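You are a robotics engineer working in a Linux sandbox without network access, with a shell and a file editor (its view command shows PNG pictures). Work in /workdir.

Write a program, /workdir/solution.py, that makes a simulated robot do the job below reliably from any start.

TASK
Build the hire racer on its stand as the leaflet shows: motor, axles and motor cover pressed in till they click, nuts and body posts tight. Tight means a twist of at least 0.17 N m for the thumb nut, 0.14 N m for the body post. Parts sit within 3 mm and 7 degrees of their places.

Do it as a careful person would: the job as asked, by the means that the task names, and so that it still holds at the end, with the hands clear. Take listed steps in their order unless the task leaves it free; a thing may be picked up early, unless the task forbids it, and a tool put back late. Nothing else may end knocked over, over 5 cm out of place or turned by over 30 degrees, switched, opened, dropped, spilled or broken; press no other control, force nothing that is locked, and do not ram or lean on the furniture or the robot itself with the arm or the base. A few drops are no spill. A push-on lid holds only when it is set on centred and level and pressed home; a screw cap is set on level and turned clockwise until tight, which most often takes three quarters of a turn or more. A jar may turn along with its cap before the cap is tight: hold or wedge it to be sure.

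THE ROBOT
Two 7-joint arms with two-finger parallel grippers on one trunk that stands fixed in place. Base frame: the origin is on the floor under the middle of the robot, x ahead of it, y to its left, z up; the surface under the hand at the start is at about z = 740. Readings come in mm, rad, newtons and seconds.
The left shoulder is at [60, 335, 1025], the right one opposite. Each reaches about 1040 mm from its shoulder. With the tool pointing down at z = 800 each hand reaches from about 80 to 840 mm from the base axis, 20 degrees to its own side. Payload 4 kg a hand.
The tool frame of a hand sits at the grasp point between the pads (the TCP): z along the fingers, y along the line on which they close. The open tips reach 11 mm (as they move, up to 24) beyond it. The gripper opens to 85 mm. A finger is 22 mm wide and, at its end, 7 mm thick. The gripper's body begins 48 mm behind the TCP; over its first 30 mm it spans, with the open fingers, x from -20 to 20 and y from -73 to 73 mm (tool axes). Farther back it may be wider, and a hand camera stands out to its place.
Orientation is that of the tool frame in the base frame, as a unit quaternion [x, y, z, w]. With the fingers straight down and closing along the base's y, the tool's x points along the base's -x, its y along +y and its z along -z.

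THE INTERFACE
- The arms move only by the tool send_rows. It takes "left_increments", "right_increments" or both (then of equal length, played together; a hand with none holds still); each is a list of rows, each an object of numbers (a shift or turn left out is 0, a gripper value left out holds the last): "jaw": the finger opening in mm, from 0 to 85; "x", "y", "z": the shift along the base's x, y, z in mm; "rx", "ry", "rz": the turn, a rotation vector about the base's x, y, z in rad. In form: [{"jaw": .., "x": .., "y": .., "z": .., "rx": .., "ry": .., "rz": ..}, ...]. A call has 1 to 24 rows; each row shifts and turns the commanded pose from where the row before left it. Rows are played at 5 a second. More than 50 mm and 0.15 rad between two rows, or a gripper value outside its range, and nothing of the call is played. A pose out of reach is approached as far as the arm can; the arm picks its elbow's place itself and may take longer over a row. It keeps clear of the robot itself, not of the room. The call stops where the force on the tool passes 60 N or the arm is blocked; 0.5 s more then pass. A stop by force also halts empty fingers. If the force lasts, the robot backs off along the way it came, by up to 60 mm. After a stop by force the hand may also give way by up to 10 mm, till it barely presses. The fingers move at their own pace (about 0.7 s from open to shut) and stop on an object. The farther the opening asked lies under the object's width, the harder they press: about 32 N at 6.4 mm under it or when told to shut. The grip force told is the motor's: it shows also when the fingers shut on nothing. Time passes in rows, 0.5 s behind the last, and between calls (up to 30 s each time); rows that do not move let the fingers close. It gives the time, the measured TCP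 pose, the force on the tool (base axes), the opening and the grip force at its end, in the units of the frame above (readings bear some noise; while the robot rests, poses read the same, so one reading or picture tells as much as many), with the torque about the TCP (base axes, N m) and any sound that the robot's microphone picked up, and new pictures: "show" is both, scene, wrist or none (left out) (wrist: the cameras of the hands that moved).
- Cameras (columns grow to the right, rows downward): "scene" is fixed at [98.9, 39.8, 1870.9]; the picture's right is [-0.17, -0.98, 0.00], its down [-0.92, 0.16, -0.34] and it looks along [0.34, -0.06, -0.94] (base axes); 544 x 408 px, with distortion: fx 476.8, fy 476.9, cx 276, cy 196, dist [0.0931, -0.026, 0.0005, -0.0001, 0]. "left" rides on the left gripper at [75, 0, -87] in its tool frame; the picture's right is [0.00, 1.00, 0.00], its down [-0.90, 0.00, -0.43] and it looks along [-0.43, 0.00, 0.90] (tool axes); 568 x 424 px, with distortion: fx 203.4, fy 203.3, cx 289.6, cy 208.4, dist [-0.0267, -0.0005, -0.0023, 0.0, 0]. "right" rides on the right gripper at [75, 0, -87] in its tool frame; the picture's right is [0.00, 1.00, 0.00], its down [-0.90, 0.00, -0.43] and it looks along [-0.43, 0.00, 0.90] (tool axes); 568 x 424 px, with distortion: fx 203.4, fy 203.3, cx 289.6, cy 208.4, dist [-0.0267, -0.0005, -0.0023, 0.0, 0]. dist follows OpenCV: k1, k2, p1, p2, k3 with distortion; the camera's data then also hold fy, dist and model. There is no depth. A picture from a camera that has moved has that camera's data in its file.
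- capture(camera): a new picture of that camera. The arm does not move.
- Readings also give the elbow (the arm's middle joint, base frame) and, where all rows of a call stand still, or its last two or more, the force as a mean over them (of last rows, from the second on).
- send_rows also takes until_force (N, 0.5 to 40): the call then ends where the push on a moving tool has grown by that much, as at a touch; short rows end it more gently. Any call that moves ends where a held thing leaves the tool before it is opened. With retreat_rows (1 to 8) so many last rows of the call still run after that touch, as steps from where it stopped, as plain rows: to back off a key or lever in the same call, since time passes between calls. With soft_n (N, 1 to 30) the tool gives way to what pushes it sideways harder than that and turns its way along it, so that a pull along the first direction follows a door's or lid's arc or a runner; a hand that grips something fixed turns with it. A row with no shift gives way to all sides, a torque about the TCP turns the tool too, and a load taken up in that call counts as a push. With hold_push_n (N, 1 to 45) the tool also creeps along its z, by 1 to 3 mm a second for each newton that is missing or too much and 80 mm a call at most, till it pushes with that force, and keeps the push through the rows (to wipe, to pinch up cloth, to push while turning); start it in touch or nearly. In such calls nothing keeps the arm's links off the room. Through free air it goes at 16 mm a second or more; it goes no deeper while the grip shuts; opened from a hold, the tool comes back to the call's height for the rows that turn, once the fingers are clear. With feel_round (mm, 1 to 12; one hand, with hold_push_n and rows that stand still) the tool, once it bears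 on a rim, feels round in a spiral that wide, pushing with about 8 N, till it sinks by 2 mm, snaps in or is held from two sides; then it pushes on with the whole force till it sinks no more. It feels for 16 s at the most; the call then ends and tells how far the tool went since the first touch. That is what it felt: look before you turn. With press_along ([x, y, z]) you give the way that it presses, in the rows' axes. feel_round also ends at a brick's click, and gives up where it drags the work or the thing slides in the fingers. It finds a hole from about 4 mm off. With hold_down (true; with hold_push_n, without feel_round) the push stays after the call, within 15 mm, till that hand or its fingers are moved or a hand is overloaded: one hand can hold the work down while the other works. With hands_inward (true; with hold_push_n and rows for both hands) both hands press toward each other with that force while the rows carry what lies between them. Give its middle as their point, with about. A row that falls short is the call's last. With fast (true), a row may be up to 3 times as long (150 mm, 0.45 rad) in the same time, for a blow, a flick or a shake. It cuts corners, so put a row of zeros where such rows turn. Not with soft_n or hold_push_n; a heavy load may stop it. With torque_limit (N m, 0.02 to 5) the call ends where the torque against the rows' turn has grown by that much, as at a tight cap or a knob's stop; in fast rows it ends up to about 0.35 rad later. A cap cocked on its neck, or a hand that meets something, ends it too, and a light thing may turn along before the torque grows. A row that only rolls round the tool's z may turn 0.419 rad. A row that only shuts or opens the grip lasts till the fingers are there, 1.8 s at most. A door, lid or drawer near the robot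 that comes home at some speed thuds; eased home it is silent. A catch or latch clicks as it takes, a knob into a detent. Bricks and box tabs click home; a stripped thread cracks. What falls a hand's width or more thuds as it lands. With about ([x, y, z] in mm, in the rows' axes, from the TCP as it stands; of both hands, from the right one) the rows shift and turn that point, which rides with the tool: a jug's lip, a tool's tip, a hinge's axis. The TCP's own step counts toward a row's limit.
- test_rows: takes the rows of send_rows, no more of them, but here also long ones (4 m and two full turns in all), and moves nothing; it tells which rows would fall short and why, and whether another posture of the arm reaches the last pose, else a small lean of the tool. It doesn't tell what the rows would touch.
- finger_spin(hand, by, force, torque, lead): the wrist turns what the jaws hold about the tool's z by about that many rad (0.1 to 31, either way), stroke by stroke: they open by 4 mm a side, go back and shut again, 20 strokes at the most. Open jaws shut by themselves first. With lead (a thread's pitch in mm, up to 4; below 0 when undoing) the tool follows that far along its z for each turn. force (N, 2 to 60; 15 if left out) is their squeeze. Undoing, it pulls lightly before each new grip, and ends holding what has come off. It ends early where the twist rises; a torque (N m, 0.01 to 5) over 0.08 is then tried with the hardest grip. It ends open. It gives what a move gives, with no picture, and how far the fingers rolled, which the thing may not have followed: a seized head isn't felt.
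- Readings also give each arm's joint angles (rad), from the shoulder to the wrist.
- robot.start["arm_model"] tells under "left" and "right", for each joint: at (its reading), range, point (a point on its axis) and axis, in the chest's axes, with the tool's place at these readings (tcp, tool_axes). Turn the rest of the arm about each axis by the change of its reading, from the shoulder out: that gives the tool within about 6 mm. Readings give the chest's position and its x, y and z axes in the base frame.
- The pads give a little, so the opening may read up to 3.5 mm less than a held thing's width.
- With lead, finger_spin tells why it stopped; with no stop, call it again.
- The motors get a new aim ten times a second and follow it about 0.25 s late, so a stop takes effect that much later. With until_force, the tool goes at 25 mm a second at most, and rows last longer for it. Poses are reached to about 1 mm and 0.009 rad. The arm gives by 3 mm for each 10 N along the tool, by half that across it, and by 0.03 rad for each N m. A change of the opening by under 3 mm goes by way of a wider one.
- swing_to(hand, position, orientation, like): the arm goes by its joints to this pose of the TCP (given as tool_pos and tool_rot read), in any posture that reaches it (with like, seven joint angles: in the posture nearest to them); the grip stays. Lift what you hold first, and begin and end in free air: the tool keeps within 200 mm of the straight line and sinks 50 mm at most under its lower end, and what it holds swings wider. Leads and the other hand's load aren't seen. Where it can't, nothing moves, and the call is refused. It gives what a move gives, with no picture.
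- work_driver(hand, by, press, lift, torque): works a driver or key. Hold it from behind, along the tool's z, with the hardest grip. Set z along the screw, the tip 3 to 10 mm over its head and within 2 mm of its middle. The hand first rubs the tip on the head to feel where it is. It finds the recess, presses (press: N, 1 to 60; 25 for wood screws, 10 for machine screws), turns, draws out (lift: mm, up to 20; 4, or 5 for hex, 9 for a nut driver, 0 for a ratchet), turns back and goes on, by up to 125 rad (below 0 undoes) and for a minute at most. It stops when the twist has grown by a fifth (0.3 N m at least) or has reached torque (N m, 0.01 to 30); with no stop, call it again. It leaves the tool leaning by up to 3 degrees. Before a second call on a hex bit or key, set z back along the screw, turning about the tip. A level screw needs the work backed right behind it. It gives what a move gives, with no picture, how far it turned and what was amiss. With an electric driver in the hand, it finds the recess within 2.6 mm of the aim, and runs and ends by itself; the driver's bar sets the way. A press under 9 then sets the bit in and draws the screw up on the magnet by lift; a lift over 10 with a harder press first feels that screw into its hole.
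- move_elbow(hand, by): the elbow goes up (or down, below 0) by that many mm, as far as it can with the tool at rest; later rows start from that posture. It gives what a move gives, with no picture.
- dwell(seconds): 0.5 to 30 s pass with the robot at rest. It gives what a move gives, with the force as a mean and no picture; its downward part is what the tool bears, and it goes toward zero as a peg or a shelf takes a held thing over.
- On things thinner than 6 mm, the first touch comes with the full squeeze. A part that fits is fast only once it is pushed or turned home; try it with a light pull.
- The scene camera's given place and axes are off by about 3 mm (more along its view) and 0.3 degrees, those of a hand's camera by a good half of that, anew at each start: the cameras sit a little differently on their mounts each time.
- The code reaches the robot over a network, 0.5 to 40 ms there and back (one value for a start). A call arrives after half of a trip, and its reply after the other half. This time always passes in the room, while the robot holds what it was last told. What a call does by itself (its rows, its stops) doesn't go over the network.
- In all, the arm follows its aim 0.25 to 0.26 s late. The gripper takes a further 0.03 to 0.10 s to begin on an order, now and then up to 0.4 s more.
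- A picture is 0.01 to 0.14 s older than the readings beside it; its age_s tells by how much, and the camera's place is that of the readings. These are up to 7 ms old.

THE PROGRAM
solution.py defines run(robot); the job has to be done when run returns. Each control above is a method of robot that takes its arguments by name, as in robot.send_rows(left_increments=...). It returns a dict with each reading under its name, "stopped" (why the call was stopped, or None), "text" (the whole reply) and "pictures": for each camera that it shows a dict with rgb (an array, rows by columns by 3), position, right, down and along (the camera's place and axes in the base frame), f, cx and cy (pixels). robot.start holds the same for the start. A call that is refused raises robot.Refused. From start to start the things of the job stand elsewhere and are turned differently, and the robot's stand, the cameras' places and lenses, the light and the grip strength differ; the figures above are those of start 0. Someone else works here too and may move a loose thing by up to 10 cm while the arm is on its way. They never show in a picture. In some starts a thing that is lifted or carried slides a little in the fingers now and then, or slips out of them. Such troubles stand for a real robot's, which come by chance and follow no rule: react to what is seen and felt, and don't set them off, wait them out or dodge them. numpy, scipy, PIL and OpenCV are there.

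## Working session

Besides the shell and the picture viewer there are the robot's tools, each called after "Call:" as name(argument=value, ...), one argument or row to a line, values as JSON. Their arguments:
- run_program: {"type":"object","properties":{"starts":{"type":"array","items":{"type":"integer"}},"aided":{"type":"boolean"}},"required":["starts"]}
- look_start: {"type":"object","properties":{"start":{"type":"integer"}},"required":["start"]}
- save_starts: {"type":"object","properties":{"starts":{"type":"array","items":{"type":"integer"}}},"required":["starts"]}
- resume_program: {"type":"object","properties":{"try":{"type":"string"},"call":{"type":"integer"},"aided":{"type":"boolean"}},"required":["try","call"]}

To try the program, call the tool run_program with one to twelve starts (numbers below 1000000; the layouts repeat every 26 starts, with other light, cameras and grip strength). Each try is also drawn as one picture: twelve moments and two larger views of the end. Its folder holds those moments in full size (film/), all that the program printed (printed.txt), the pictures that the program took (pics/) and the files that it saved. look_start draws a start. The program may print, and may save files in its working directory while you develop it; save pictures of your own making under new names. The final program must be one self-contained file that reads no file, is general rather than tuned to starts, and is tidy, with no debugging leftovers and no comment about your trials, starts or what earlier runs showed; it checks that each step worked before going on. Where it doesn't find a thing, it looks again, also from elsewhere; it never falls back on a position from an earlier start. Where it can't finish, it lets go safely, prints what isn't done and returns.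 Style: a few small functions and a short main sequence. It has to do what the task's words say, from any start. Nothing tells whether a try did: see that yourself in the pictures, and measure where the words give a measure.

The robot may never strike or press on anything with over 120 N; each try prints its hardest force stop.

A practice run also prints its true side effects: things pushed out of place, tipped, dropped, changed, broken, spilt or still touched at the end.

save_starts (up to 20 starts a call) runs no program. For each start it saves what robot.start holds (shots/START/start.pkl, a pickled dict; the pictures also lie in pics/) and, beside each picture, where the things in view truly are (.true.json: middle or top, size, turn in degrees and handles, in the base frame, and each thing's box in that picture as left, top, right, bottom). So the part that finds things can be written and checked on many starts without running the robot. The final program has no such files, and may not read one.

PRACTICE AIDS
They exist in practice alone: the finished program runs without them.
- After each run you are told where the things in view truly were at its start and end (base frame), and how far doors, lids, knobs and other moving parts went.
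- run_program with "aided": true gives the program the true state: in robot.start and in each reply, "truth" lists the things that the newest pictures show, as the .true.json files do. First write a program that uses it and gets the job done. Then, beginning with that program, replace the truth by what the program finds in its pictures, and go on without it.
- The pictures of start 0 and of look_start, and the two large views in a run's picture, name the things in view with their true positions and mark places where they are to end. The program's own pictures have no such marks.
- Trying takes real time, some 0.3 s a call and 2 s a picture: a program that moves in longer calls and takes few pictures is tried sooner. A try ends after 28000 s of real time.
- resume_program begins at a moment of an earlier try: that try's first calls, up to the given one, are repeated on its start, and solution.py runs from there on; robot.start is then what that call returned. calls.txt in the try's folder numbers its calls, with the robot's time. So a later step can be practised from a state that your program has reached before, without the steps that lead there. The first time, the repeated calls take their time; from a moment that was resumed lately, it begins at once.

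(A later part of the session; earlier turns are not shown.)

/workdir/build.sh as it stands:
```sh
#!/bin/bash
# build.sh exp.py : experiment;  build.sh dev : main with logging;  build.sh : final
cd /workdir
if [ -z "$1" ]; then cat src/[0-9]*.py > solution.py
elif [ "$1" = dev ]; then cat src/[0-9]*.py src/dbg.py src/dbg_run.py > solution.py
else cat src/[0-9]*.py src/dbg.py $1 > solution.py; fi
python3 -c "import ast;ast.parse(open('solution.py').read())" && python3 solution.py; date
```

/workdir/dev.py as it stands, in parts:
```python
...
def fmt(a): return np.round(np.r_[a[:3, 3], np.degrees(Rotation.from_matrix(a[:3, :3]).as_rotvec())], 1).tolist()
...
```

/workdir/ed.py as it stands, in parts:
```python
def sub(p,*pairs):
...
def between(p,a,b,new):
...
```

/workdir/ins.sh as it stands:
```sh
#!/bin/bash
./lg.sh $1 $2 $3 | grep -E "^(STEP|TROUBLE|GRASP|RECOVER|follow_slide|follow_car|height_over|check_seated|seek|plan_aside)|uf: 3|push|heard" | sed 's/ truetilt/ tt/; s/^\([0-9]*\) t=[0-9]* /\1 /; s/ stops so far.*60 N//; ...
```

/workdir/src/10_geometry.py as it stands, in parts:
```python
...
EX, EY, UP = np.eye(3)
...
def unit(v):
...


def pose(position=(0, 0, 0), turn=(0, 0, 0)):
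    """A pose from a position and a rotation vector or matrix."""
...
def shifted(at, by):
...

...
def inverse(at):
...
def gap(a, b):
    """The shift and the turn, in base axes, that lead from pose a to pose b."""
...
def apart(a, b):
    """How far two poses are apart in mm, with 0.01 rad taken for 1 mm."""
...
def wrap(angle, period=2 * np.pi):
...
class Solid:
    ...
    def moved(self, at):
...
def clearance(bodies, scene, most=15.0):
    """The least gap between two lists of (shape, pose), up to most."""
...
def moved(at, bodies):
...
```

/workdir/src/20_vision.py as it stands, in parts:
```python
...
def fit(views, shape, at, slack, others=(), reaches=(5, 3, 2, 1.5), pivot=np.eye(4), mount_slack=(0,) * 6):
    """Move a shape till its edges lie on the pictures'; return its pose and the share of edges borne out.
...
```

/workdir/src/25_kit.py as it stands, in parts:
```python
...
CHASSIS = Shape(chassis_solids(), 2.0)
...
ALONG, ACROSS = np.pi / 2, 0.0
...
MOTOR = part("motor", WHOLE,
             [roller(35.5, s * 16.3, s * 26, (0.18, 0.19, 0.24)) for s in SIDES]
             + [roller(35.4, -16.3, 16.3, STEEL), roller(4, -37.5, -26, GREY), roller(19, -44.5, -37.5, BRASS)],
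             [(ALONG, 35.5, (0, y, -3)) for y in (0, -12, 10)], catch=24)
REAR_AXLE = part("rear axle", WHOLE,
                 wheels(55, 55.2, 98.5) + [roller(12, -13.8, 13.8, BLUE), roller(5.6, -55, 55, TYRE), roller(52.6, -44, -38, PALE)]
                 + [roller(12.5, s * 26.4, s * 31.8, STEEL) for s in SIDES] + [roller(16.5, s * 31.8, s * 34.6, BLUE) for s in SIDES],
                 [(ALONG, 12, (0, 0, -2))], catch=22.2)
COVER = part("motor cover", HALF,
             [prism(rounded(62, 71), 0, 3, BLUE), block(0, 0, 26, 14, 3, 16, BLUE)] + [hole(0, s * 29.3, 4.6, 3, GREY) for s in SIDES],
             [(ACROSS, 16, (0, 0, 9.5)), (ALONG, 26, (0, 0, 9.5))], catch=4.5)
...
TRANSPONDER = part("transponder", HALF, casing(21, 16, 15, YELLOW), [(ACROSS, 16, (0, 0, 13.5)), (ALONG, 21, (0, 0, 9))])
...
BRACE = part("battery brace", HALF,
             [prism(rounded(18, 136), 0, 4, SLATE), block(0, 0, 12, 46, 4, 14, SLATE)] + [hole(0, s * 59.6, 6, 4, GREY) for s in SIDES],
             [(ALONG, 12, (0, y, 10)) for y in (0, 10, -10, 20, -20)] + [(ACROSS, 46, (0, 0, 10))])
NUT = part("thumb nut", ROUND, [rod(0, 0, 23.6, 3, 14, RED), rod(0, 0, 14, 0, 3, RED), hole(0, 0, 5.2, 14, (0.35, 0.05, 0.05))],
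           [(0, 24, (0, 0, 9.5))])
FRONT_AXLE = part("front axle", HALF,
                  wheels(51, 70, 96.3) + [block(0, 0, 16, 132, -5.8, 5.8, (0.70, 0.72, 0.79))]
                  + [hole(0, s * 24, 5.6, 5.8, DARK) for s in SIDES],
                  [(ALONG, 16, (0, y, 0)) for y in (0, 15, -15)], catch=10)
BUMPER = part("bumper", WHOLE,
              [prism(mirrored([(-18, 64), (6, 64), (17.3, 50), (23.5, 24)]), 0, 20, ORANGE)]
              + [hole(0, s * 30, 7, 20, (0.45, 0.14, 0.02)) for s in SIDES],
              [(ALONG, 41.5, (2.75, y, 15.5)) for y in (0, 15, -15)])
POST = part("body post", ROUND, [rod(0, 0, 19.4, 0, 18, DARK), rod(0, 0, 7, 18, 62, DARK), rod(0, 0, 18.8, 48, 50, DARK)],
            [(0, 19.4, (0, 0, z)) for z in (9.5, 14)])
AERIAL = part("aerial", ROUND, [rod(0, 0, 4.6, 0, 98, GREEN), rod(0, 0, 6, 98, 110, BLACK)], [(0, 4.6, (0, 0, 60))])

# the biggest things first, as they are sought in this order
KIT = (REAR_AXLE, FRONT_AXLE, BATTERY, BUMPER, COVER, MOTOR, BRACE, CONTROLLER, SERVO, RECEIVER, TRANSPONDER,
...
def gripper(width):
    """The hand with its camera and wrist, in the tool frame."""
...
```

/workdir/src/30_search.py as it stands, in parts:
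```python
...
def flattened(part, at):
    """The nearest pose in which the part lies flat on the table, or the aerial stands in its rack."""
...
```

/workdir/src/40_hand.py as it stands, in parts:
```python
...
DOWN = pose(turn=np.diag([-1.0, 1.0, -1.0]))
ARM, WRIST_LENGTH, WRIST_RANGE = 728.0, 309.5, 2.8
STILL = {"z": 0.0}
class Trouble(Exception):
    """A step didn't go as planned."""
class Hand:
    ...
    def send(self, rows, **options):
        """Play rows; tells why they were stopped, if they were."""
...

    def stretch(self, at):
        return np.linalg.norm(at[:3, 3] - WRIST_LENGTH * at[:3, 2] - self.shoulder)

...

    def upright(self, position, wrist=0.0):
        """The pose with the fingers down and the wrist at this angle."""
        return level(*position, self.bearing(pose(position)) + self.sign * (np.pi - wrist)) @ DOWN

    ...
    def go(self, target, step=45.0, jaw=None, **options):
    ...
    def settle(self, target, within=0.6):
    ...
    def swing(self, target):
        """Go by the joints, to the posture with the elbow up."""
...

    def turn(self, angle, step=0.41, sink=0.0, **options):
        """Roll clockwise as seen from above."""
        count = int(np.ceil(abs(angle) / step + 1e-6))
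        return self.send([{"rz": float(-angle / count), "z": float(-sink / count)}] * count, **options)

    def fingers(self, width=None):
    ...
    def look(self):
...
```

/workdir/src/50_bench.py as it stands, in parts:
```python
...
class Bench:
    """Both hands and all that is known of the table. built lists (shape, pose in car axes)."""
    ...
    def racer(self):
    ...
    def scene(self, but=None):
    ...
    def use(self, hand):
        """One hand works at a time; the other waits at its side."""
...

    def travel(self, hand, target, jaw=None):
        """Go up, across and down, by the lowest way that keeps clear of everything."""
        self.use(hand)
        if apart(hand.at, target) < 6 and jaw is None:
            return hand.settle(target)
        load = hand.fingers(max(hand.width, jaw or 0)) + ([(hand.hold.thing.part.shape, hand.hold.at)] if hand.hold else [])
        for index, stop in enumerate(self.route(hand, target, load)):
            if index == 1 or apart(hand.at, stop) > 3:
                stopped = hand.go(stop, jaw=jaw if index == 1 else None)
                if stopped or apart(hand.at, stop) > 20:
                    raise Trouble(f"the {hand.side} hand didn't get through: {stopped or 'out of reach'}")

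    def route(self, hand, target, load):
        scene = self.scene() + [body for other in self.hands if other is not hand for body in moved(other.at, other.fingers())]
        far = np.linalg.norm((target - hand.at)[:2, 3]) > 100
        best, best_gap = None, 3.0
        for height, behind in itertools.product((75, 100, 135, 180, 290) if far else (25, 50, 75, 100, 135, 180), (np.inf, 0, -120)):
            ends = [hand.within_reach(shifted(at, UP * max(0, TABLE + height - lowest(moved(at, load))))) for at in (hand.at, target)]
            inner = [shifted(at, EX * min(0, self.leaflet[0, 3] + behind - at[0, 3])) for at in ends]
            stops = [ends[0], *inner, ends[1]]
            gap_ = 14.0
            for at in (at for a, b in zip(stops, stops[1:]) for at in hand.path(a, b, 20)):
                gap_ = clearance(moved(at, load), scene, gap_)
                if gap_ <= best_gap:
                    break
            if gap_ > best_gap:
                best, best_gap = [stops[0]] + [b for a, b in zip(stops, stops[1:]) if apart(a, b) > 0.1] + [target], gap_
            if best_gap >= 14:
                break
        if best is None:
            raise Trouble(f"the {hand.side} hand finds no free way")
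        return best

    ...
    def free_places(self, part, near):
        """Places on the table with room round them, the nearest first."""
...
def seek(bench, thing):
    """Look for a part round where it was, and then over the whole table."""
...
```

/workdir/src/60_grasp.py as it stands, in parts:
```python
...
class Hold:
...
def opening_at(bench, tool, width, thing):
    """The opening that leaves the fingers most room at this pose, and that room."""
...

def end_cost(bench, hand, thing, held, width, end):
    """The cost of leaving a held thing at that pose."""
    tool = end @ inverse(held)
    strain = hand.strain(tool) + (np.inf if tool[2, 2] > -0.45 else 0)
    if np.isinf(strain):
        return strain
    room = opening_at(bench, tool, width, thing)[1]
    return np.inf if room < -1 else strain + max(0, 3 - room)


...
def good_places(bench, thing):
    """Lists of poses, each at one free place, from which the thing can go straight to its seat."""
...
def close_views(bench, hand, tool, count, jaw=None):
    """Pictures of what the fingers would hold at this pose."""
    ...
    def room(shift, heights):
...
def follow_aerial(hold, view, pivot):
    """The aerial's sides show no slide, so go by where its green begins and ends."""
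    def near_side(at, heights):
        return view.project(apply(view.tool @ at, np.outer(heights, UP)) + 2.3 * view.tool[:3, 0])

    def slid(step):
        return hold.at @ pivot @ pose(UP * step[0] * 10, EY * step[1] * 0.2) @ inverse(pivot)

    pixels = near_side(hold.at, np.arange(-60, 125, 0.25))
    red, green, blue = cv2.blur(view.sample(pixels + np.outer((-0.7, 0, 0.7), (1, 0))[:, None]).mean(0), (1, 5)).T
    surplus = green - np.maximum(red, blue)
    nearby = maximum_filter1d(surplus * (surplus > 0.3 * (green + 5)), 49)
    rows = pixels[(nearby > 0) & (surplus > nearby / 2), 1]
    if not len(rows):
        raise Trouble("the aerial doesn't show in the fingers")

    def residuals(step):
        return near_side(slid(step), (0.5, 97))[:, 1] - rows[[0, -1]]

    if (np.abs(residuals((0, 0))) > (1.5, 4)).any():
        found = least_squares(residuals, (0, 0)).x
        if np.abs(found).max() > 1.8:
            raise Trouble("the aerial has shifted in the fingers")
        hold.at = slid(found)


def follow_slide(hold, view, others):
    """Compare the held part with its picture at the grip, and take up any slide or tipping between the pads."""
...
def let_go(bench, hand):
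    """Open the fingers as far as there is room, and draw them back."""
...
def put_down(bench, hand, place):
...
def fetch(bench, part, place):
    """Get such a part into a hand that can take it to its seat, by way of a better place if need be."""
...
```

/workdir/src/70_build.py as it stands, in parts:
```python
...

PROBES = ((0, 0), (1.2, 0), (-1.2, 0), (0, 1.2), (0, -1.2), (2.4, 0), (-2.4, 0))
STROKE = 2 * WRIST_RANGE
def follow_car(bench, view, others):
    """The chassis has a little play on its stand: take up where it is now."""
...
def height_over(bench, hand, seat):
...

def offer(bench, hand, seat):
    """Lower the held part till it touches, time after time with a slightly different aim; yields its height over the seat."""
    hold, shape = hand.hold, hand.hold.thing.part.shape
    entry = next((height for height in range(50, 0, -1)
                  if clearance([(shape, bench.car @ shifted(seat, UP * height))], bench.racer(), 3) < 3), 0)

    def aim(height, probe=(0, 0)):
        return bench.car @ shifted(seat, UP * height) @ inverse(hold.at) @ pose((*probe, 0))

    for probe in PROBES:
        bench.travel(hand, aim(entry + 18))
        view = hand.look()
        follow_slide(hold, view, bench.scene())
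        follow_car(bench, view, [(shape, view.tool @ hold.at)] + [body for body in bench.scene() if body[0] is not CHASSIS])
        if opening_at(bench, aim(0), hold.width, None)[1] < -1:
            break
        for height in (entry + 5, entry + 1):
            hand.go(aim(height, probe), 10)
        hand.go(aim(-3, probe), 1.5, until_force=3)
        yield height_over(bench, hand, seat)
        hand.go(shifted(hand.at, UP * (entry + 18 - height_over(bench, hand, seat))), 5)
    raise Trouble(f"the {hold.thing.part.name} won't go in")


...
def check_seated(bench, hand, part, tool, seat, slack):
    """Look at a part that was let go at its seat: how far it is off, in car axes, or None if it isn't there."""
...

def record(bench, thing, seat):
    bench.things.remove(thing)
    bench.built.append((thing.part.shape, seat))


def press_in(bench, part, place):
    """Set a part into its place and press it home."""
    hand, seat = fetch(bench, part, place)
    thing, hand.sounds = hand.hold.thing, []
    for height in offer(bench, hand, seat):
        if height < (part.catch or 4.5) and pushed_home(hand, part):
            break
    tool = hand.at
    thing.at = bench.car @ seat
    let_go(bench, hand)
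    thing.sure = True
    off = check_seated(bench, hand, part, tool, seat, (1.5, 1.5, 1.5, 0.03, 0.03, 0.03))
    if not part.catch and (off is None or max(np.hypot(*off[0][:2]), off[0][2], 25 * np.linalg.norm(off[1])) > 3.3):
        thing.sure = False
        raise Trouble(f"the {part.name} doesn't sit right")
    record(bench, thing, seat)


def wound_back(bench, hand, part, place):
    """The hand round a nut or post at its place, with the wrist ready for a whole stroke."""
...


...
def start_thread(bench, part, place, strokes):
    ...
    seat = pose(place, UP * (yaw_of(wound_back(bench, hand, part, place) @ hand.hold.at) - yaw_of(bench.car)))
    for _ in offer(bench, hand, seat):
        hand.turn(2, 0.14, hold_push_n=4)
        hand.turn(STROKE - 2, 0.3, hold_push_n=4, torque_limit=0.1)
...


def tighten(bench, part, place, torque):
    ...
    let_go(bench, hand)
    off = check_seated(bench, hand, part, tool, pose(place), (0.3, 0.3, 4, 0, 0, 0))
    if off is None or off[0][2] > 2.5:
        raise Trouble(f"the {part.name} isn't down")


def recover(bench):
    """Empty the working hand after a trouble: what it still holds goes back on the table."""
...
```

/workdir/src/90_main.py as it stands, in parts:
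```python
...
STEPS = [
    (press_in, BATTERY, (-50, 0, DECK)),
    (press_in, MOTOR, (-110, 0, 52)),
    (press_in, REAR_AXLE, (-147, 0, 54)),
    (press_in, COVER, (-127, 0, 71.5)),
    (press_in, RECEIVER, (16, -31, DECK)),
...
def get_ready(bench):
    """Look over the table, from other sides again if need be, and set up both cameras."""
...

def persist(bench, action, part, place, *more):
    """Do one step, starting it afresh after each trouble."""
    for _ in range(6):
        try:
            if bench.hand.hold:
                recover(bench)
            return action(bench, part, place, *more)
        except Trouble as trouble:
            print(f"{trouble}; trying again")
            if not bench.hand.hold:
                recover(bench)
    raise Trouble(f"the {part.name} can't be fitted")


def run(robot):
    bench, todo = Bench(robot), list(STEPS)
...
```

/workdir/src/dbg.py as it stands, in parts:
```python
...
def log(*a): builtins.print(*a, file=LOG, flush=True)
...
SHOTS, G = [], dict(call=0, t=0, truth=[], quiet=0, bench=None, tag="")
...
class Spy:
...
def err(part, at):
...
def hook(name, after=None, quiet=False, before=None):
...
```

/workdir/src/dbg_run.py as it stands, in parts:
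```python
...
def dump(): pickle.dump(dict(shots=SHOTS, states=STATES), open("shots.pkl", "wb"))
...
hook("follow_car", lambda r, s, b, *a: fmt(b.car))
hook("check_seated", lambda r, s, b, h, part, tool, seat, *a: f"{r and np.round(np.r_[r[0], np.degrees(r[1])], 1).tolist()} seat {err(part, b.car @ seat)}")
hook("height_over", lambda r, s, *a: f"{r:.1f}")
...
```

View /workdir/v/a.png

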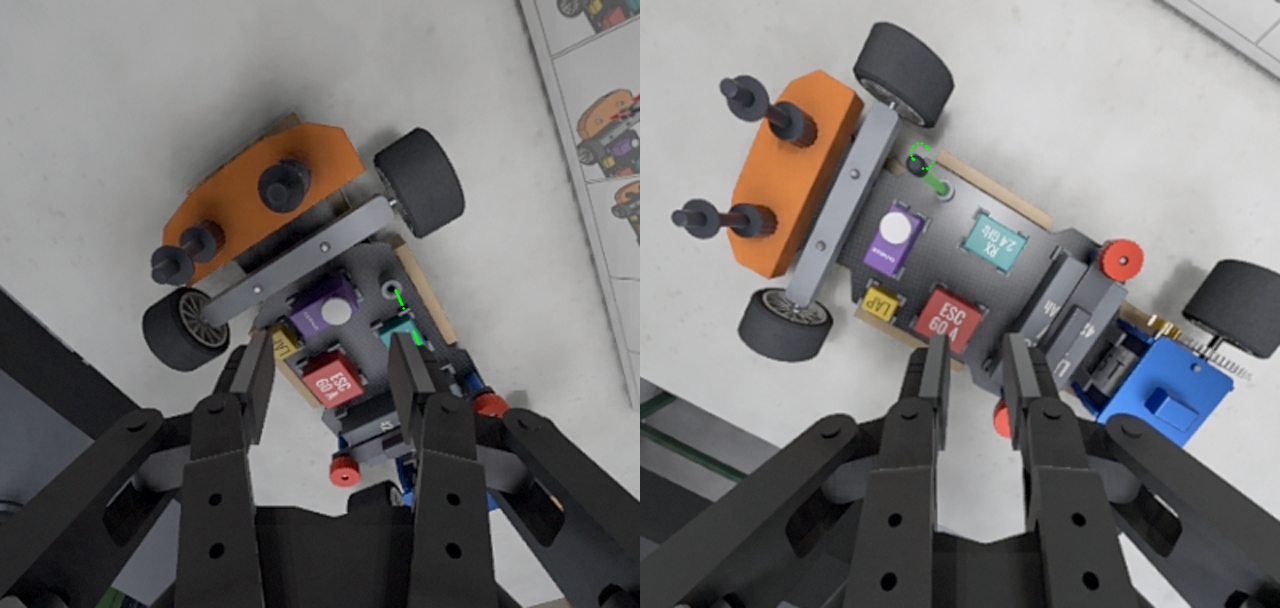

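```bash
cd /workdir; cat > t.py <<'E'
from ed import *
sub('25_kit.py',"catch=22.2)","catch=18.5)",
 "[(ALONG, 35.5, (0, y, -3)) for y in (0, -12, 10)], catch=24)","[(ALONG, 35.5, (0, y, -3)) for y in (0, -12, 10)], catch=24)")
sub('90_main.py',"(press_in, MOTOR, (-110, 0, 52))","(press_in, MOTOR, (-110, 0.8, 52))","(press_in, REAR_AXLE, (-147, 0, 54))","(press_in, REAR_AXLE, (-147, 0.3, 54))")
between('90_main.py',"def persist","def run(",'''def persist(bench, action, part, place, *more):
    """Do one step, starting it afresh after each trouble."""
    for attempt in range(8):
        try:
            if attempt:
                recover(bench)
            return action(bench, part, place, *more)
        except Trouble as trouble:
            print(f"{trouble}; trying again")
    raise Trouble(f"the {part.name} can't be fitted")


''')
sub('90_main.py','''        if bench.hand.hold:
            recover(bench)
        if bench.car is not None:
''','''        if todo and bench.car is not None:
            empty_hand(bench)
        if bench.car is not None:
''')
sub('40_hand.py',"ARM, WRIST_LENGTH, WRIST_RANGE = 728.0, 309.5, 2.8","UPPER_ARM, FOREARM, ARM, WRIST_LENGTH, WRIST_RANGE = 420.0, 314.0, 728.0, 309.5, 2.8")
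between('40_hand.py',"    def stretch(","    def upright(",'''    def twisted(self):
        """Whether the forearm has turned over, as it may when the hand leans."""
        return self.at[2, 2] < -0.95 and abs(wrap(self.wrist(self.at) - self.roll)) > 1.6

    def span(self, at):
        """The way from the shoulder to the wrist."""
        return at[:3, 3] - WRIST_LENGTH * at[:3, 2] - self.shoulder

    def stretch(self, at):
        return np.linalg.norm(self.span(at))

    def strain(self, at, spare=12.0):
        """How awkward a pose is for the arm; infinite where it can't be reached."""
        span, stretch, wrist = self.span(at), self.stretch(at), abs(self.wrist(at))
        if not 230 < stretch < ARM - spare or wrist > WRIST_RANGE + 0.05:
            return np.inf
        slope = np.arccos((FOREARM ** 2 + stretch ** 2 - UPPER_ARM ** 2) / (2 * FOREARM * stretch)) - np.arcsin(span[2] / stretch)
        bend = np.arctan2(-at[2, 2], at[:3, 2] @ unit(span * (1, 1, 0))) - slope
        return max(0, stretch - 650) / 25 + 3 * max(0, wrist - 2.2) + 15 * max(0, 0.3 - bend)

    def within_reach(self, at):
        """The pose, drawn in level towards the shoulder as far as it takes."""
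        span = self.span(at)
        excess = np.hypot(*span[:2]) - np.sqrt(max(0, ARM ** 2 - span[2] ** 2))
        return shifted(at, -max(0, excess) * unit(span * (1, 1, 0)))

''')
sub('40_hand.py','''    def turn(self, angle''','''    def untwist(self):
        """Go straight up and in, and swing home from there."""
        for x in (self.at[0, 3], min(400, self.at[0, 3])):
            self.go(self.within_reach(pose((x, self.at[1, 3], 1040), self.at[:3, :3])))
        self.swing(self.home)

    def push(self, force, rows=6, **options):
        return self.send([STILL] * rows, hold_push_n=force, press_along=[0, 0, -1], **options)

    def turn(self, angle''')
between('50_bench.py',"    def travel(","    def route(",'''    def travel(self, hand, target, jaw=None):
        """Go up, across and down, by the lowest way that keeps clear of everything."""
        self.use(hand)
        if apart(hand.at, target) < 6 and jaw is None:
            return hand.settle(target)
        if not self.gets_there(hand, target, jaw) or hand.twisted():
            hand.untwist()
            if not self.gets_there(hand, target, jaw):
                raise Trouble(f"the {hand.side} hand can't reach that far")

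    def gets_there(self, hand, target, jaw):
        load = hand.fingers(max(hand.width, jaw or 0))
        if hand.hold:
            part = hand.hold.thing.part
            load += [(part.shape, hand.hold.at)] + [(part.shape, hand.hold.at @ pose(-AERIAL_SLIDE * UP))] * (part is AERIAL)
        for index, stop in enumerate(self.route(hand, target, load)):
            if index == 1 or apart(hand.at, stop) > 3:
                stopped = hand.go(stop, jaw=jaw if index == 1 else None)
                if stopped:
                    raise Trouble(f"the {hand.side} hand didn't get through: {stopped}")
                if apart(hand.at, stop) > 20:
                    return False
        return True

''')
sub('25_kit.py','''[(0, 4.6, (0, 0, 60))])
''','''[(0, 4.6, (0, 0, 60))])
AERIAL_SLIDE = 28.0  # how far it can slide in the fingers till its cap stops it
''')
sub('60_grasp.py','''def end_cost(''','''def room_to_leave(bench, tool, width, thing):
    """The room for the fingers at this pose, both while they hold the thing and once they have opened."""
    return min(opening_at(bench, tool, width, thing)[1], bench.room(moved(tool, [(gripper(round(width)), np.eye(4))]), thing, 3))


def end_cost(''',"    room = opening_at(bench, tool, width, thing)[1]\n    return np.inf","    room = room_to_leave(bench, tool, width, thing)\n    return np.inf",
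"return hold.at @ pivot @ pose(UP * step[0] * 10, EY * step[1] * 0.2) @ inverse(pivot)","return hold.at @ pivot @ pose(turn=EY * step[1] / 10) @ pose(UP * step[0] * 10) @ inverse(pivot)",
"if np.abs(found).max() > 1.8:","if np.abs(found).max() > 5:")
between('70_build.py',"PROBES =","STROKE","PROBES = ((0, 0), (1, 0), (-1, 0), (0, 0), (2, 0), (-2, 0), (0, 1.2), (0, -1.2), (3, 0), (-3, 0))\n")
between('70_build.py',"def offer(","def record(",'''def offer(bench, hand, seat, mouth):
    """Lower the held part till it touches, and feel round if it bears on a rim; yields once it is lower than the mouth.

    It is offered time after time, with a slightly different aim.
    """
    hold, part = hand.hold, hand.hold.thing.part
    entry = next((height for height in range(50, 0, -1)
                  if clearance([(part.shape, bench.car @ shifted(seat, UP * height))], bench.racer(), 3) < 3), 0)
    hover = entry + 18 + AERIAL_SLIDE * (part is AERIAL)

    def aim(height, probe=(0, 0)):
        return bench.car @ shifted(seat, UP * height) @ inverse(hold.at) @ pose((*probe, 0))

    for probe in PROBES:
        bench.travel(hand, aim(hover))
        view = hand.look()
        follow_slide(hold, view, bench.scene())
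        follow_car(bench, view, [(part.shape, view.tool @ hold.at)] + [body for body in bench.scene() if body[0] is not CHASSIS])
        if room_to_leave(bench, aim(0), hold.width, None) < -2:
            break
        for height in (entry + 5, entry + 1):
            hand.go(aim(height, probe), 10)
        hand.go(aim(-3, probe), 1.5, until_force=3)
        if height_over(bench, hand, seat) > mouth and part not in (MOTOR, REAR_AXLE):
            hand.push(8, 3, feel_round=3)
        if height_over(bench, hand, seat) <= mouth:
            yield
        hand.go(shifted(hand.at, UP * (hover - height_over(bench, hand, seat))), 5)
    raise Trouble(f"the {part.name} won't go in")


def pushed_home(hand, part):
    """Push the held part down; one that has a catch must be heard to click."""
    for force in (20, 35) if part.catch else (6,):
        hand.push(force)
        if not part.catch or any("snap" in sound or "click" in sound for sound in hand.sounds):
            return True
    return False


def is_seated(bench, hand, part, tool, seat, slack):
    """Look at a part that was let go at its seat, and again from other sides if it doesn't seem to sit right."""
    others = [body for body in bench.scene() if body[0] is not part.shape]
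    for count in (1, 3):
        at, share = fit(close_views(bench, hand, tool, count), part.shape, bench.car @ seat, slack, others,
                        (8, 4, 2, 1.5) if part is AERIAL else (4, 2, 1.5))
        shift, turn = gap(seat, inverse(bench.car) @ at)
        if share > 0.25 and max(np.hypot(*shift[:2]), shift[2], 25 * np.linalg.norm(turn)) < 3:
            return True
    return False


''')
between('70_build.py',"def press_in(","def wound_back(",'''def press_in(bench, part, place):
    """Set a part into its place and press it home."""
    hand, seat = fetch(bench, part, place)
    thing, hand.sounds = hand.hold.thing, []
    for _ in offer(bench, hand, seat, part.catch or 4.5):
        if pushed_home(hand, part):
            break
    tool = hand.at
    thing.at = bench.car @ seat
    let_go(bench, hand)
    thing.sure = True
    if not part.catch and not is_seated(bench, hand, part, tool, seat, (1.5, 1.5, 1.5, 0.04, 0.04, 0.03)):
        thing.sure = False
        raise Trouble(f"the {part.name} doesn't sit right")
    record(bench, thing, seat)


''')
sub('70_build.py',"for _ in offer(bench, hand, seat):\n        hand.turn(2","for _ in offer(bench, hand, seat, 6.5):\n        hand.turn(2",
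'''    off = check_seated(bench, hand, part, tool, pose(place), (0.3, 0.3, 4, 0, 0, 0))
    if off is None or off[0][2] > 2.5:
''','''    if not is_seated(bench, hand, part, tool, pose(place), (0.3, 0.3, 4, 0, 0, 0)):
''')
between('70_build.py',"def recover(",None,'''def place_to_leave(bench, hand):
    """A free place for what the hand holds: a good one if it can reach one, else with the thing turned as it is."""
    hold, thing = hand.hold, hand.hold.thing
    now = flattened(thing.part, hand.at @ hold.at)
    as_held = ([shifted(now, (spot - now)[:3, 3] * (1, 1, 0))] for spot in bench.free_places(thing.part, [now]))
    for poses in itertools.chain(itertools.islice(good_places(bench, thing), 12), as_held):
        cost, index = min((end_cost(bench, hand, thing, hold.at, hold.width, at), index) for index, at in enumerate(poses))
        if np.isfinite(cost) and clearance([(thing.part.shape, poses[index])], bench.scene(thing), 30) >= 30:
            return poses[index]
    raise Trouble(f"there is no place for the {thing.part.name}")


def empty_hand(bench):
    """What the working hand still holds goes back on the table. Returns the thing if it has fallen."""
    hand = bench.hand
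    hold = hand.hold
    if hold and hand.width > 1.5:
        hold.width = hand.width
        hand.go(hand.within_reach(shifted(hand.at, 30 * UP)), 5)
        return put_down(bench, hand, place_to_leave(bench, hand))
    if hold:
        hold.thing.at = hand.at @ hold.at
    let_go(bench, hand)
    return hold and hold.thing


def recover(bench):
    """Get ready for a fresh start after a trouble."""
    fallen = empty_hand(bench)
    if fallen:
        seek(bench, fallen)
''')
sub('dbg_run.py','''hook("check_seated", lambda r, s, b, h, part, tool, seat, *a: f"{r and np.round(np.r_[r[0], np.degrees(r[1])], 1).tolist()} seat {err(part, b.car @ seat)}")''',
'''hook("is_seated", lambda r, s, b, h, part, tool, seat, *a: f"{r} seat {err(part, b.car @ seat)}")''')
E
python3 t.py; sed -i 's/check_seated/is_seated/' ins.sh; cat > exp3.py <<'E'

def run(robot):
    robot = Spy(robot); bench = G["bench"] = Bench(robot)
    get_ready(bench)
    x = round(bench.car[0, 3] / 50) * 50, round(bench.car[1, 3] / 50) * 50
    offs = [(0, 1.8), (1.4, -1.4), (-1.8, 0), (0, -2.6), (-0.9, 0.9)]
    for k, part in enumerate(PICK[x]):
      try:
        place = next(s[2] for s in STEPS if s[1] is part)
        hand, seat = fetch(bench, part, place)
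        hold, shape = hand.hold, part.shape; hand.sounds = []
        entry = next((height for height in range(50, 0, -1) if clearance([(shape, bench.car @ shifted(seat, UP * height))], bench.racer(), 3) < 3), 0)
        hover = entry + 18 + AERIAL_SLIDE * (part is AERIAL)
        def aim(height, probe=(0, 0)): return bench.car @ shifted(seat, (*probe, height)) @ inverse(hold.at)
        def where(): return fmt(inverse(bench.car @ seat) @ hand.at @ hold.at)
        mine = offs[int(x[0] / 50) % 5:] + offs[:int(x[0] / 50) % 5]
        for n, probe in enumerate(mine):
            bench.travel(hand, aim(hover))
            view = hand.look(); was = hold.at
            follow_slide(hold, view, bench.scene())
            follow_car(bench, view, [(shape, view.tool @ hold.at)] + [body for body in bench.scene() if body[0] is not CHASSIS])
            log(f"TRIAL {part.name} {probe} slid {fmt(inverse(was) @ hold.at)} {err(part, view.tool @ hold.at)} car {fmt(bench.car)}")
            for height in (entry + 5, entry + 1): hand.go(aim(height, probe), 10)
            hand.go(aim(-3, probe), 1.5, until_force=3)
            h0 = height_over(bench, hand, seat); log(f"  touch {where()}")
            if h0 > (part.catch or 4.5 + 2 * (part in (NUT, POST))):
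                hand.push(8, 3, feel_round=3); log(f"  at {where()}")
            if any("snap" in s for s in hand.sounds): log("SNAPPED"); break
            if n < len(mine) - 1: hand.go(shifted(hand.at, UP * (hover - height_over(bench, hand, seat))), 5)
        thing, tool = hold.thing, hand.at
        if height_over(bench, hand, seat) > 6.5:
            empty_hand(bench); continue
        thing.at = bench.car @ seat; let_go(bench, hand); thing.sure = True
        log("SEATED", is_seated(bench, hand, part, tool, seat, (1.5, 1.5, 1.5, 0.04, 0.04, 0.03)))
        record(bench, thing, seat)
      except Exception:
        log(traceback.format_exc())
        try: recover(bench)
        except Exception: log(traceback.format_exc())
    pickle.dump(dict(shots=SHOTS, states={}), open("shots.pkl", "wb"))
PICK = {(450, 0): (COVER, BRACE, FRONT_AXLE, AERIAL), (600, -50): (COVER, FRONT_AXLE, BUMPER, POST), (500, 0): (COVER, NUT, FRONT_AXLE, AERIAL), (400, -50): (COVER, TRANSPONDER, BRACE, FRONT_AXLE)}
E
./build.sh exp3.py; OMP_NUM_THREADS=1 python3 t4.py 018_start65 018_start66 018_start69 018_start76
```

```text
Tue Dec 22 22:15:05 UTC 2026
13 9 [thumb nut err=[0.3 -0.9 -1.1] yaw 0.0 truetilt 19 mytilt 18]; aside(thumb nut r lean 18 open+16 [ 478. -184.]->[350.  25.]); aside(servo l lean 12 open+16 [703. 255.]->[550. 225.]); battery brace l w12 open+4 endroom 6.3
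14 25 [body post err=[0.2 -0.4 -1.2] yaw 0.0 truetilt 87 mytilt 90]; aside(transponder r lean 0 open+16 [ 524. -216.]->[500. -50.]); aside(body post r lean 0 open+16 [ 520. -291.]->[ 550. -325.]); aside(thumb nut r lean 12 open+16 [ 784. -256.]->[ 625. -325.]); aside(thumb nut r lean 12 open+16 [ 795. -409.]->[ 625. -325.]); aside(body post r lean 45 open+16 [ 674. -393.]->[ 625. -325.])
17 12 [thumb nut err=[0.2 -0.6 -0.3] yaw 0.0 truetilt 0 mytilt 7]; aside(thumb nut l lean 29 open+7 [432. -49.]->[ 400. -175.])
24 21 aside(battery l lean 9 open+16 [791. 334.]->[425. 225.]); motor l w35.5 open+7 endroom 2.2; aside(front axle l lean 0 open+16 [444. -11.]->[ 450. -200.]); aside(bumper l lean 0 open+16 [614. 378.]->[600. 325.]); aside(body post r lean 0 open+16 [ 399. -395.]->[ 425. -100.]); aside(body post l lean 12 open+16 [ 465. -262.]->[450. -25.])/workdir/t4.py:21: RuntimeWarning: invalid value encountered in arccos
  tilt=np.degrees(np.arccos(t.at[2,2])); yaw=np.degrees(wrap(yaw_of(t.at)-np.radians(x['yaw']+TRUE[t.part.name][1]),t.part.period)) if t.part.period>1 else 0
```

Call:
run_program(
  starts=[64,73,74,91],
  aided=true,
)

```text
start 64: the program ran to its end; ended at 533 s after 322 calls; force stops 1, the hardest at 72 N; side effects: none; picture: runs/020_start64/film.png
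truly, at the start (base frame, mm): short battery middle [599.0, 336.0, 752.0], turned -170.0 degrees; steering servo middle [522.0, 341.0, 756.0], turned 68.0 degrees; speed controller middle [429.0, 135.0, 750.0], turned 81.0 degrees; radio receiver middle [670.0, 481.0, 748.0], turned -169.0 degrees; lap transponder middle [515.0, 45.0, 747.0], turned -169.0 degrees; battery brace middle [549.0, -216.0, 747.0], turned 77.0 degrees; foam bumper middle [786.0, 286.0, 750.0], turned -154.0 degrees; aerial tube middle [709.0, -293.0, 803.0], turned -90.0 degrees; electric motor middle [615.0, -337.0, 758.0], turned -64.0 degrees; rear axle middle [564.0, -437.0, 768.0], turned -89.0 degrees; front axle middle [447.0, -169.0, 766.0], turned 5.0 degrees; motor cover middle [839.0, -430.0, 748.0], turned 119.0 degrees; thumb nut middle [755.0, -307.0, 747.0], turned 168.0 degrees; thumb nut middle [578.0, -541.0, 747.0], turned -23.0 degrees; body post middle [824.0, -327.0, 771.0], turned 128.0 degrees; body post middle [762.0, -415.0, 771.0], turned -121.0 degrees
truly, at the end (base frame, mm): short battery middle [599.0, 336.0, 752.0], turned -170.0 degrees; steering servo middle [522.0, 341.0, 756.0], turned 68.0 degrees; radio receiver middle [670.0, 481.0, 748.0], turned -169.0 degrees; lap transponder middle [501.0, -24.0, 747.0], turned -180.0 degrees; battery brace middle [549.0, -216.0, 747.0], turned 77.0 degrees; foam bumper middle [595.0, -259.0, 785.0], turned -102.0 degrees; aerial tube middle [687.0, -341.0, 803.0], turned -84.0 degrees; electric motor middle [615.0, -345.0, 758.0], turned -65.0 degrees; rear axle middle [564.0, -437.0, 768.0], turned -89.0 degrees; front axle middle [642.0, -269.0, 801.0], turned 175.0 degrees; motor cover middle [870.0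, -316.0, 796.0], turned 169.0 degrees; thumb nut middle [756.0, -306.0, 748.0], turned 166.0 degrees; thumb nut middle [578.0, -541.0, 747.0], turned -23.0 degrees; body post middle [868.0, -417.0, 750.0], turned 97.0 degrees; body post middle [627.0, -268.0, 810.0], turned 15.0 degrees; pan car chassis middle [743.0, -289.0, 783.0], turned -11.0 degrees

start 73: the program ran to its end; ended at 499 s after 289 calls; force stops 0; side effects: none; picture: runs/020_start73/film.png
truly, at the start (base frame, mm): short battery middle [645.0, 41.0, 752.0], turned 175.0 degrees; steering servo middle [629.0, 218.0, 756.0], turned 136.0 degrees; speed controller middle [384.0, 264.0, 750.0], turned 69.0 degrees; radio receiver middle [445.0, 306.0, 748.0], turned 90.0 degrees; lap transponder middle [640.0, 352.0, 747.0], turned 89.0 degrees; battery brace middle [545.0, 238.0, 747.0], turned 124.0 degrees; foam bumper middle [457.0, 386.0, 750.0], turned -23.0 degrees; aerial tube middle [609.0, -243.0, 803.0], turned -90.0 degrees; electric motor middle [425.0, -258.0, 758.0], turned -67.0 degrees; rear axle middle [460.0, -360.0, 768.0], turned -95.0 degrees; front axle middle [357.0, -88.0, 766.0], turned -5.0 degrees; motor cover middle [512.0, -532.0, 748.0], turned 104.0 degrees; thumb nut middle [650.0, -63.0, 747.0], turned -147.0 degrees; thumb nut middle [793.0, -298.0, 747.0], turned 133.0 degrees; body post middle [681.0, -359.0, 771.0], turned 125.0 degrees; body post middle [675.0, -423.0, 771.0], turned -29.0 degrees
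truly, at the end (base frame, mm): short battery middle [645.0, 41.0, 752.0], turned 175.0 degrees; steering servo middle [629.0, 218.0, 756.0], turned 136.0 degrees; speed controller middle [384.0, 264.0, 750.0], turned 69.0 degrees; radio receiver middle [445.0, 306.0, 748.0], turned 90.0 degrees; lap transponder middle [640.0, 352.0, 747.0], turned 89.0 degrees; battery brace middle [545.0, 238.0, 747.0], turned 124.0 degrees; foam bumper middle [457.0, 386.0, 750.0], turned -23.0 degrees; aerial tube middle [527.0, 39.0, 783.0], turned 43.0 degrees; electric motor middle [425.0, -258.0, 758.0], turned -67.0 degrees; rear axle middle [460.0, -360.0, 768.0], turned -95.0 degrees; front axle middle [518.0, 104.0, 780.0], turned -89.0 degrees; motor cover middle [514.0, -533.0, 748.0], turned 103.0 degrees; thumb nut middle [428.0, -32.0, 747.0], turned -78.0 degrees; thumb nut middle [793.0, -298.0, 747.0], turned 133.0 degrees; body post middle [681.0, -359.0, 771.0], turned 125.0 degrees; body post middle [675.0, -423.0, 771.0], turned -29.0 degrees

start 74: the program ran to its end; ended at 303 s after 203 calls; force stops 0; side effects: none; picture: runs/020_start74/film.png
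truly, at the start (base frame, mm): short battery middle [430.0, 457.0, 752.0], turned -11.0 degrees; steering servo middle [285.0, 384.0, 756.0], turned 10.0 degrees; speed controller middle [436.0, 181.0, 750.0], turned 178.0 degrees; radio receiver middle [308.0, 50.0, 748.0], turned 86.0 degrees; lap transponder middle [518.0, 227.0, 747.0], turned 170.0 degrees; battery brace middle [315.0, 207.0, 747.0], turned 15.0 degrees; foam bumper middle [572.0, 279.0, 750.0], turned -91.0 degrees; aerial tube middle [528.0, -334.0, 803.0], turned -96.0 degrees; electric motor middle [354.0, -266.0, 758.0], turned -64.0 degrees; rear axle middle [352.0, -420.0, 768.0], turned -62.0 degrees; front axle middle [277.0, -100.0, 766.0], turned -19.0 degrees; motor cover middle [529.0, -81.0, 748.0], turned -162.0 degrees; thumb nut middle [612.0, -497.0, 747.0], turned 41.0 degrees; thumb nut middle [505.0, -243.0, 747.0], turned -134.0 degrees; body post middle [578.0, -199.0, 771.0], turned 74.0 degrees; body post middle [641.0, -266.0, 771.0], turned -11.0 degrees
truly, at the end (base frame, mm): short battery middle [430.0, 457.0, 752.0], turned -11.0 degrees; steering servo middle [285.0, 384.0, 756.0], turned 10.0 degrees; speed controller middle [436.0, 181.0, 750.0], turned 178.0 degrees; radio receiver middle [275.0, 75.0, 748.0], turned 91.0 degrees; lap transponder middle [518.0, 227.0, 747.0], turned 170.0 degrees; battery brace middle [419.0, -100.0, 803.0], turned 0.0 degrees; foam bumper middle [572.0, 279.0, 750.0], turned -91.0 degrees; aerial tube middle [528.0, -334.0, 803.0], turned -96.0 degrees; electric motor middle [354.0, -266.0, 758.0], turned -64.0 degrees; rear axle middle [352.0, -420.0, 768.0], turned -62.0 degrees; front axle middle [420.0, 58.0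, 792.0], turned 90.0 degrees; motor cover middle [420.0, -177.0, 820.0], turned -90.0 degrees; thumb nut middle [612.0, -497.0, 747.0], turned 41.0 degrees; thumb nut middle [505.0, -243.0, 747.0], turned -134.0 degrees; body post middle [578.0, -199.0, 771.0], turned 74.0 degrees; body post middle [641.0, -266.0, 771.0], turned -11.0 degrees

start 91: the program ran to its end; ended at 439 s after 271 calls; force stops 0; side effects: none; picture: runs/020_start91/film.png
truly, at the start (base frame, mm): short battery middle [525.0, 304.0, 752.0], turned -15.0 degrees; steering servo middle [705.0, 255.0, 756.0], turned -12.0 degrees; speed controller middle [607.0, 215.0, 750.0], turned -50.0 degrees; radio receiver middle [579.0, 135.0, 748.0], turned 86.0 degrees; lap transponder middle [618.0, 313.0, 747.0], turned -149.0 degrees; battery brace middle [401.0, 179.0, 747.0], turned 67.0 degrees; foam bumper middle [355.0, 430.0, 750.0], turned -105.0 degrees; aerial tube middle [559.0, -243.0, 803.0], turned -90.0 degrees; electric motor middle [307.0, -284.0, 758.0], turned -80.0 degrees; rear axle middle [411.0, -379.0, 768.0], turned -87.0 degrees; front axle middle [318.0, -129.0, 766.0], turned -12.0 degrees; motor cover middle [427.0, -255.0, 748.0], turned -81.0 degrees; thumb nut middle [676.0, -257.0, 747.0], turned 119.0 degrees; thumb nut middle [478.0, -185.0, 749.0], turned -123.0 degrees; body post middle [599.0, -352.0, 771.0], turned -145.0 degrees; body post middle [422.0, -486.0, 771.0], turned -116.0 degrees
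truly, at the end (base frame, mm): short battery middle [525.0, 304.0, 752.0], turned -15.0 degrees; steering servo middle [705.0, 255.0, 756.0], turned -12.0 degrees; speed controller middle [607.0, 215.0, 750.0], turned -50.0 degrees; radio receiver middle [424.0, 225.0, 748.0], turned 179.0 degrees; lap transponder middle [618.0, 313.0, 747.0], turned -149.0 degrees; battery brace middle [326.0, 74.0, 747.0], turned 89.0 degrees; foam bumper middle [355.0, 430.0, 750.0], turned -105.0 degrees; aerial tube middle [515.0, 58.0, 828.0], turned -59.0 degrees; electric motor middle [307.0, -284.0, 758.0], turned -80.0 degrees; rear axle middle [411.0, -379.0, 768.0], turned -87.0 degrees; front axle middle [471.0, 107.0, 792.0], turned 90.0 degrees; motor cover middle [470.0, -128.0, 820.0], turned -90.0 degrees; thumb nut middle [676.0, -257.0, 747.0], turned 119.0 degrees; thumb nut middle [478.0, -185.0, 749.0], turned -123.0 degrees; body post middle [599.0, -352.0, 771.0], turned -145.0 degrees; body post middle [422.0, -486.0, 771.0], turned -116.0 degrees
```

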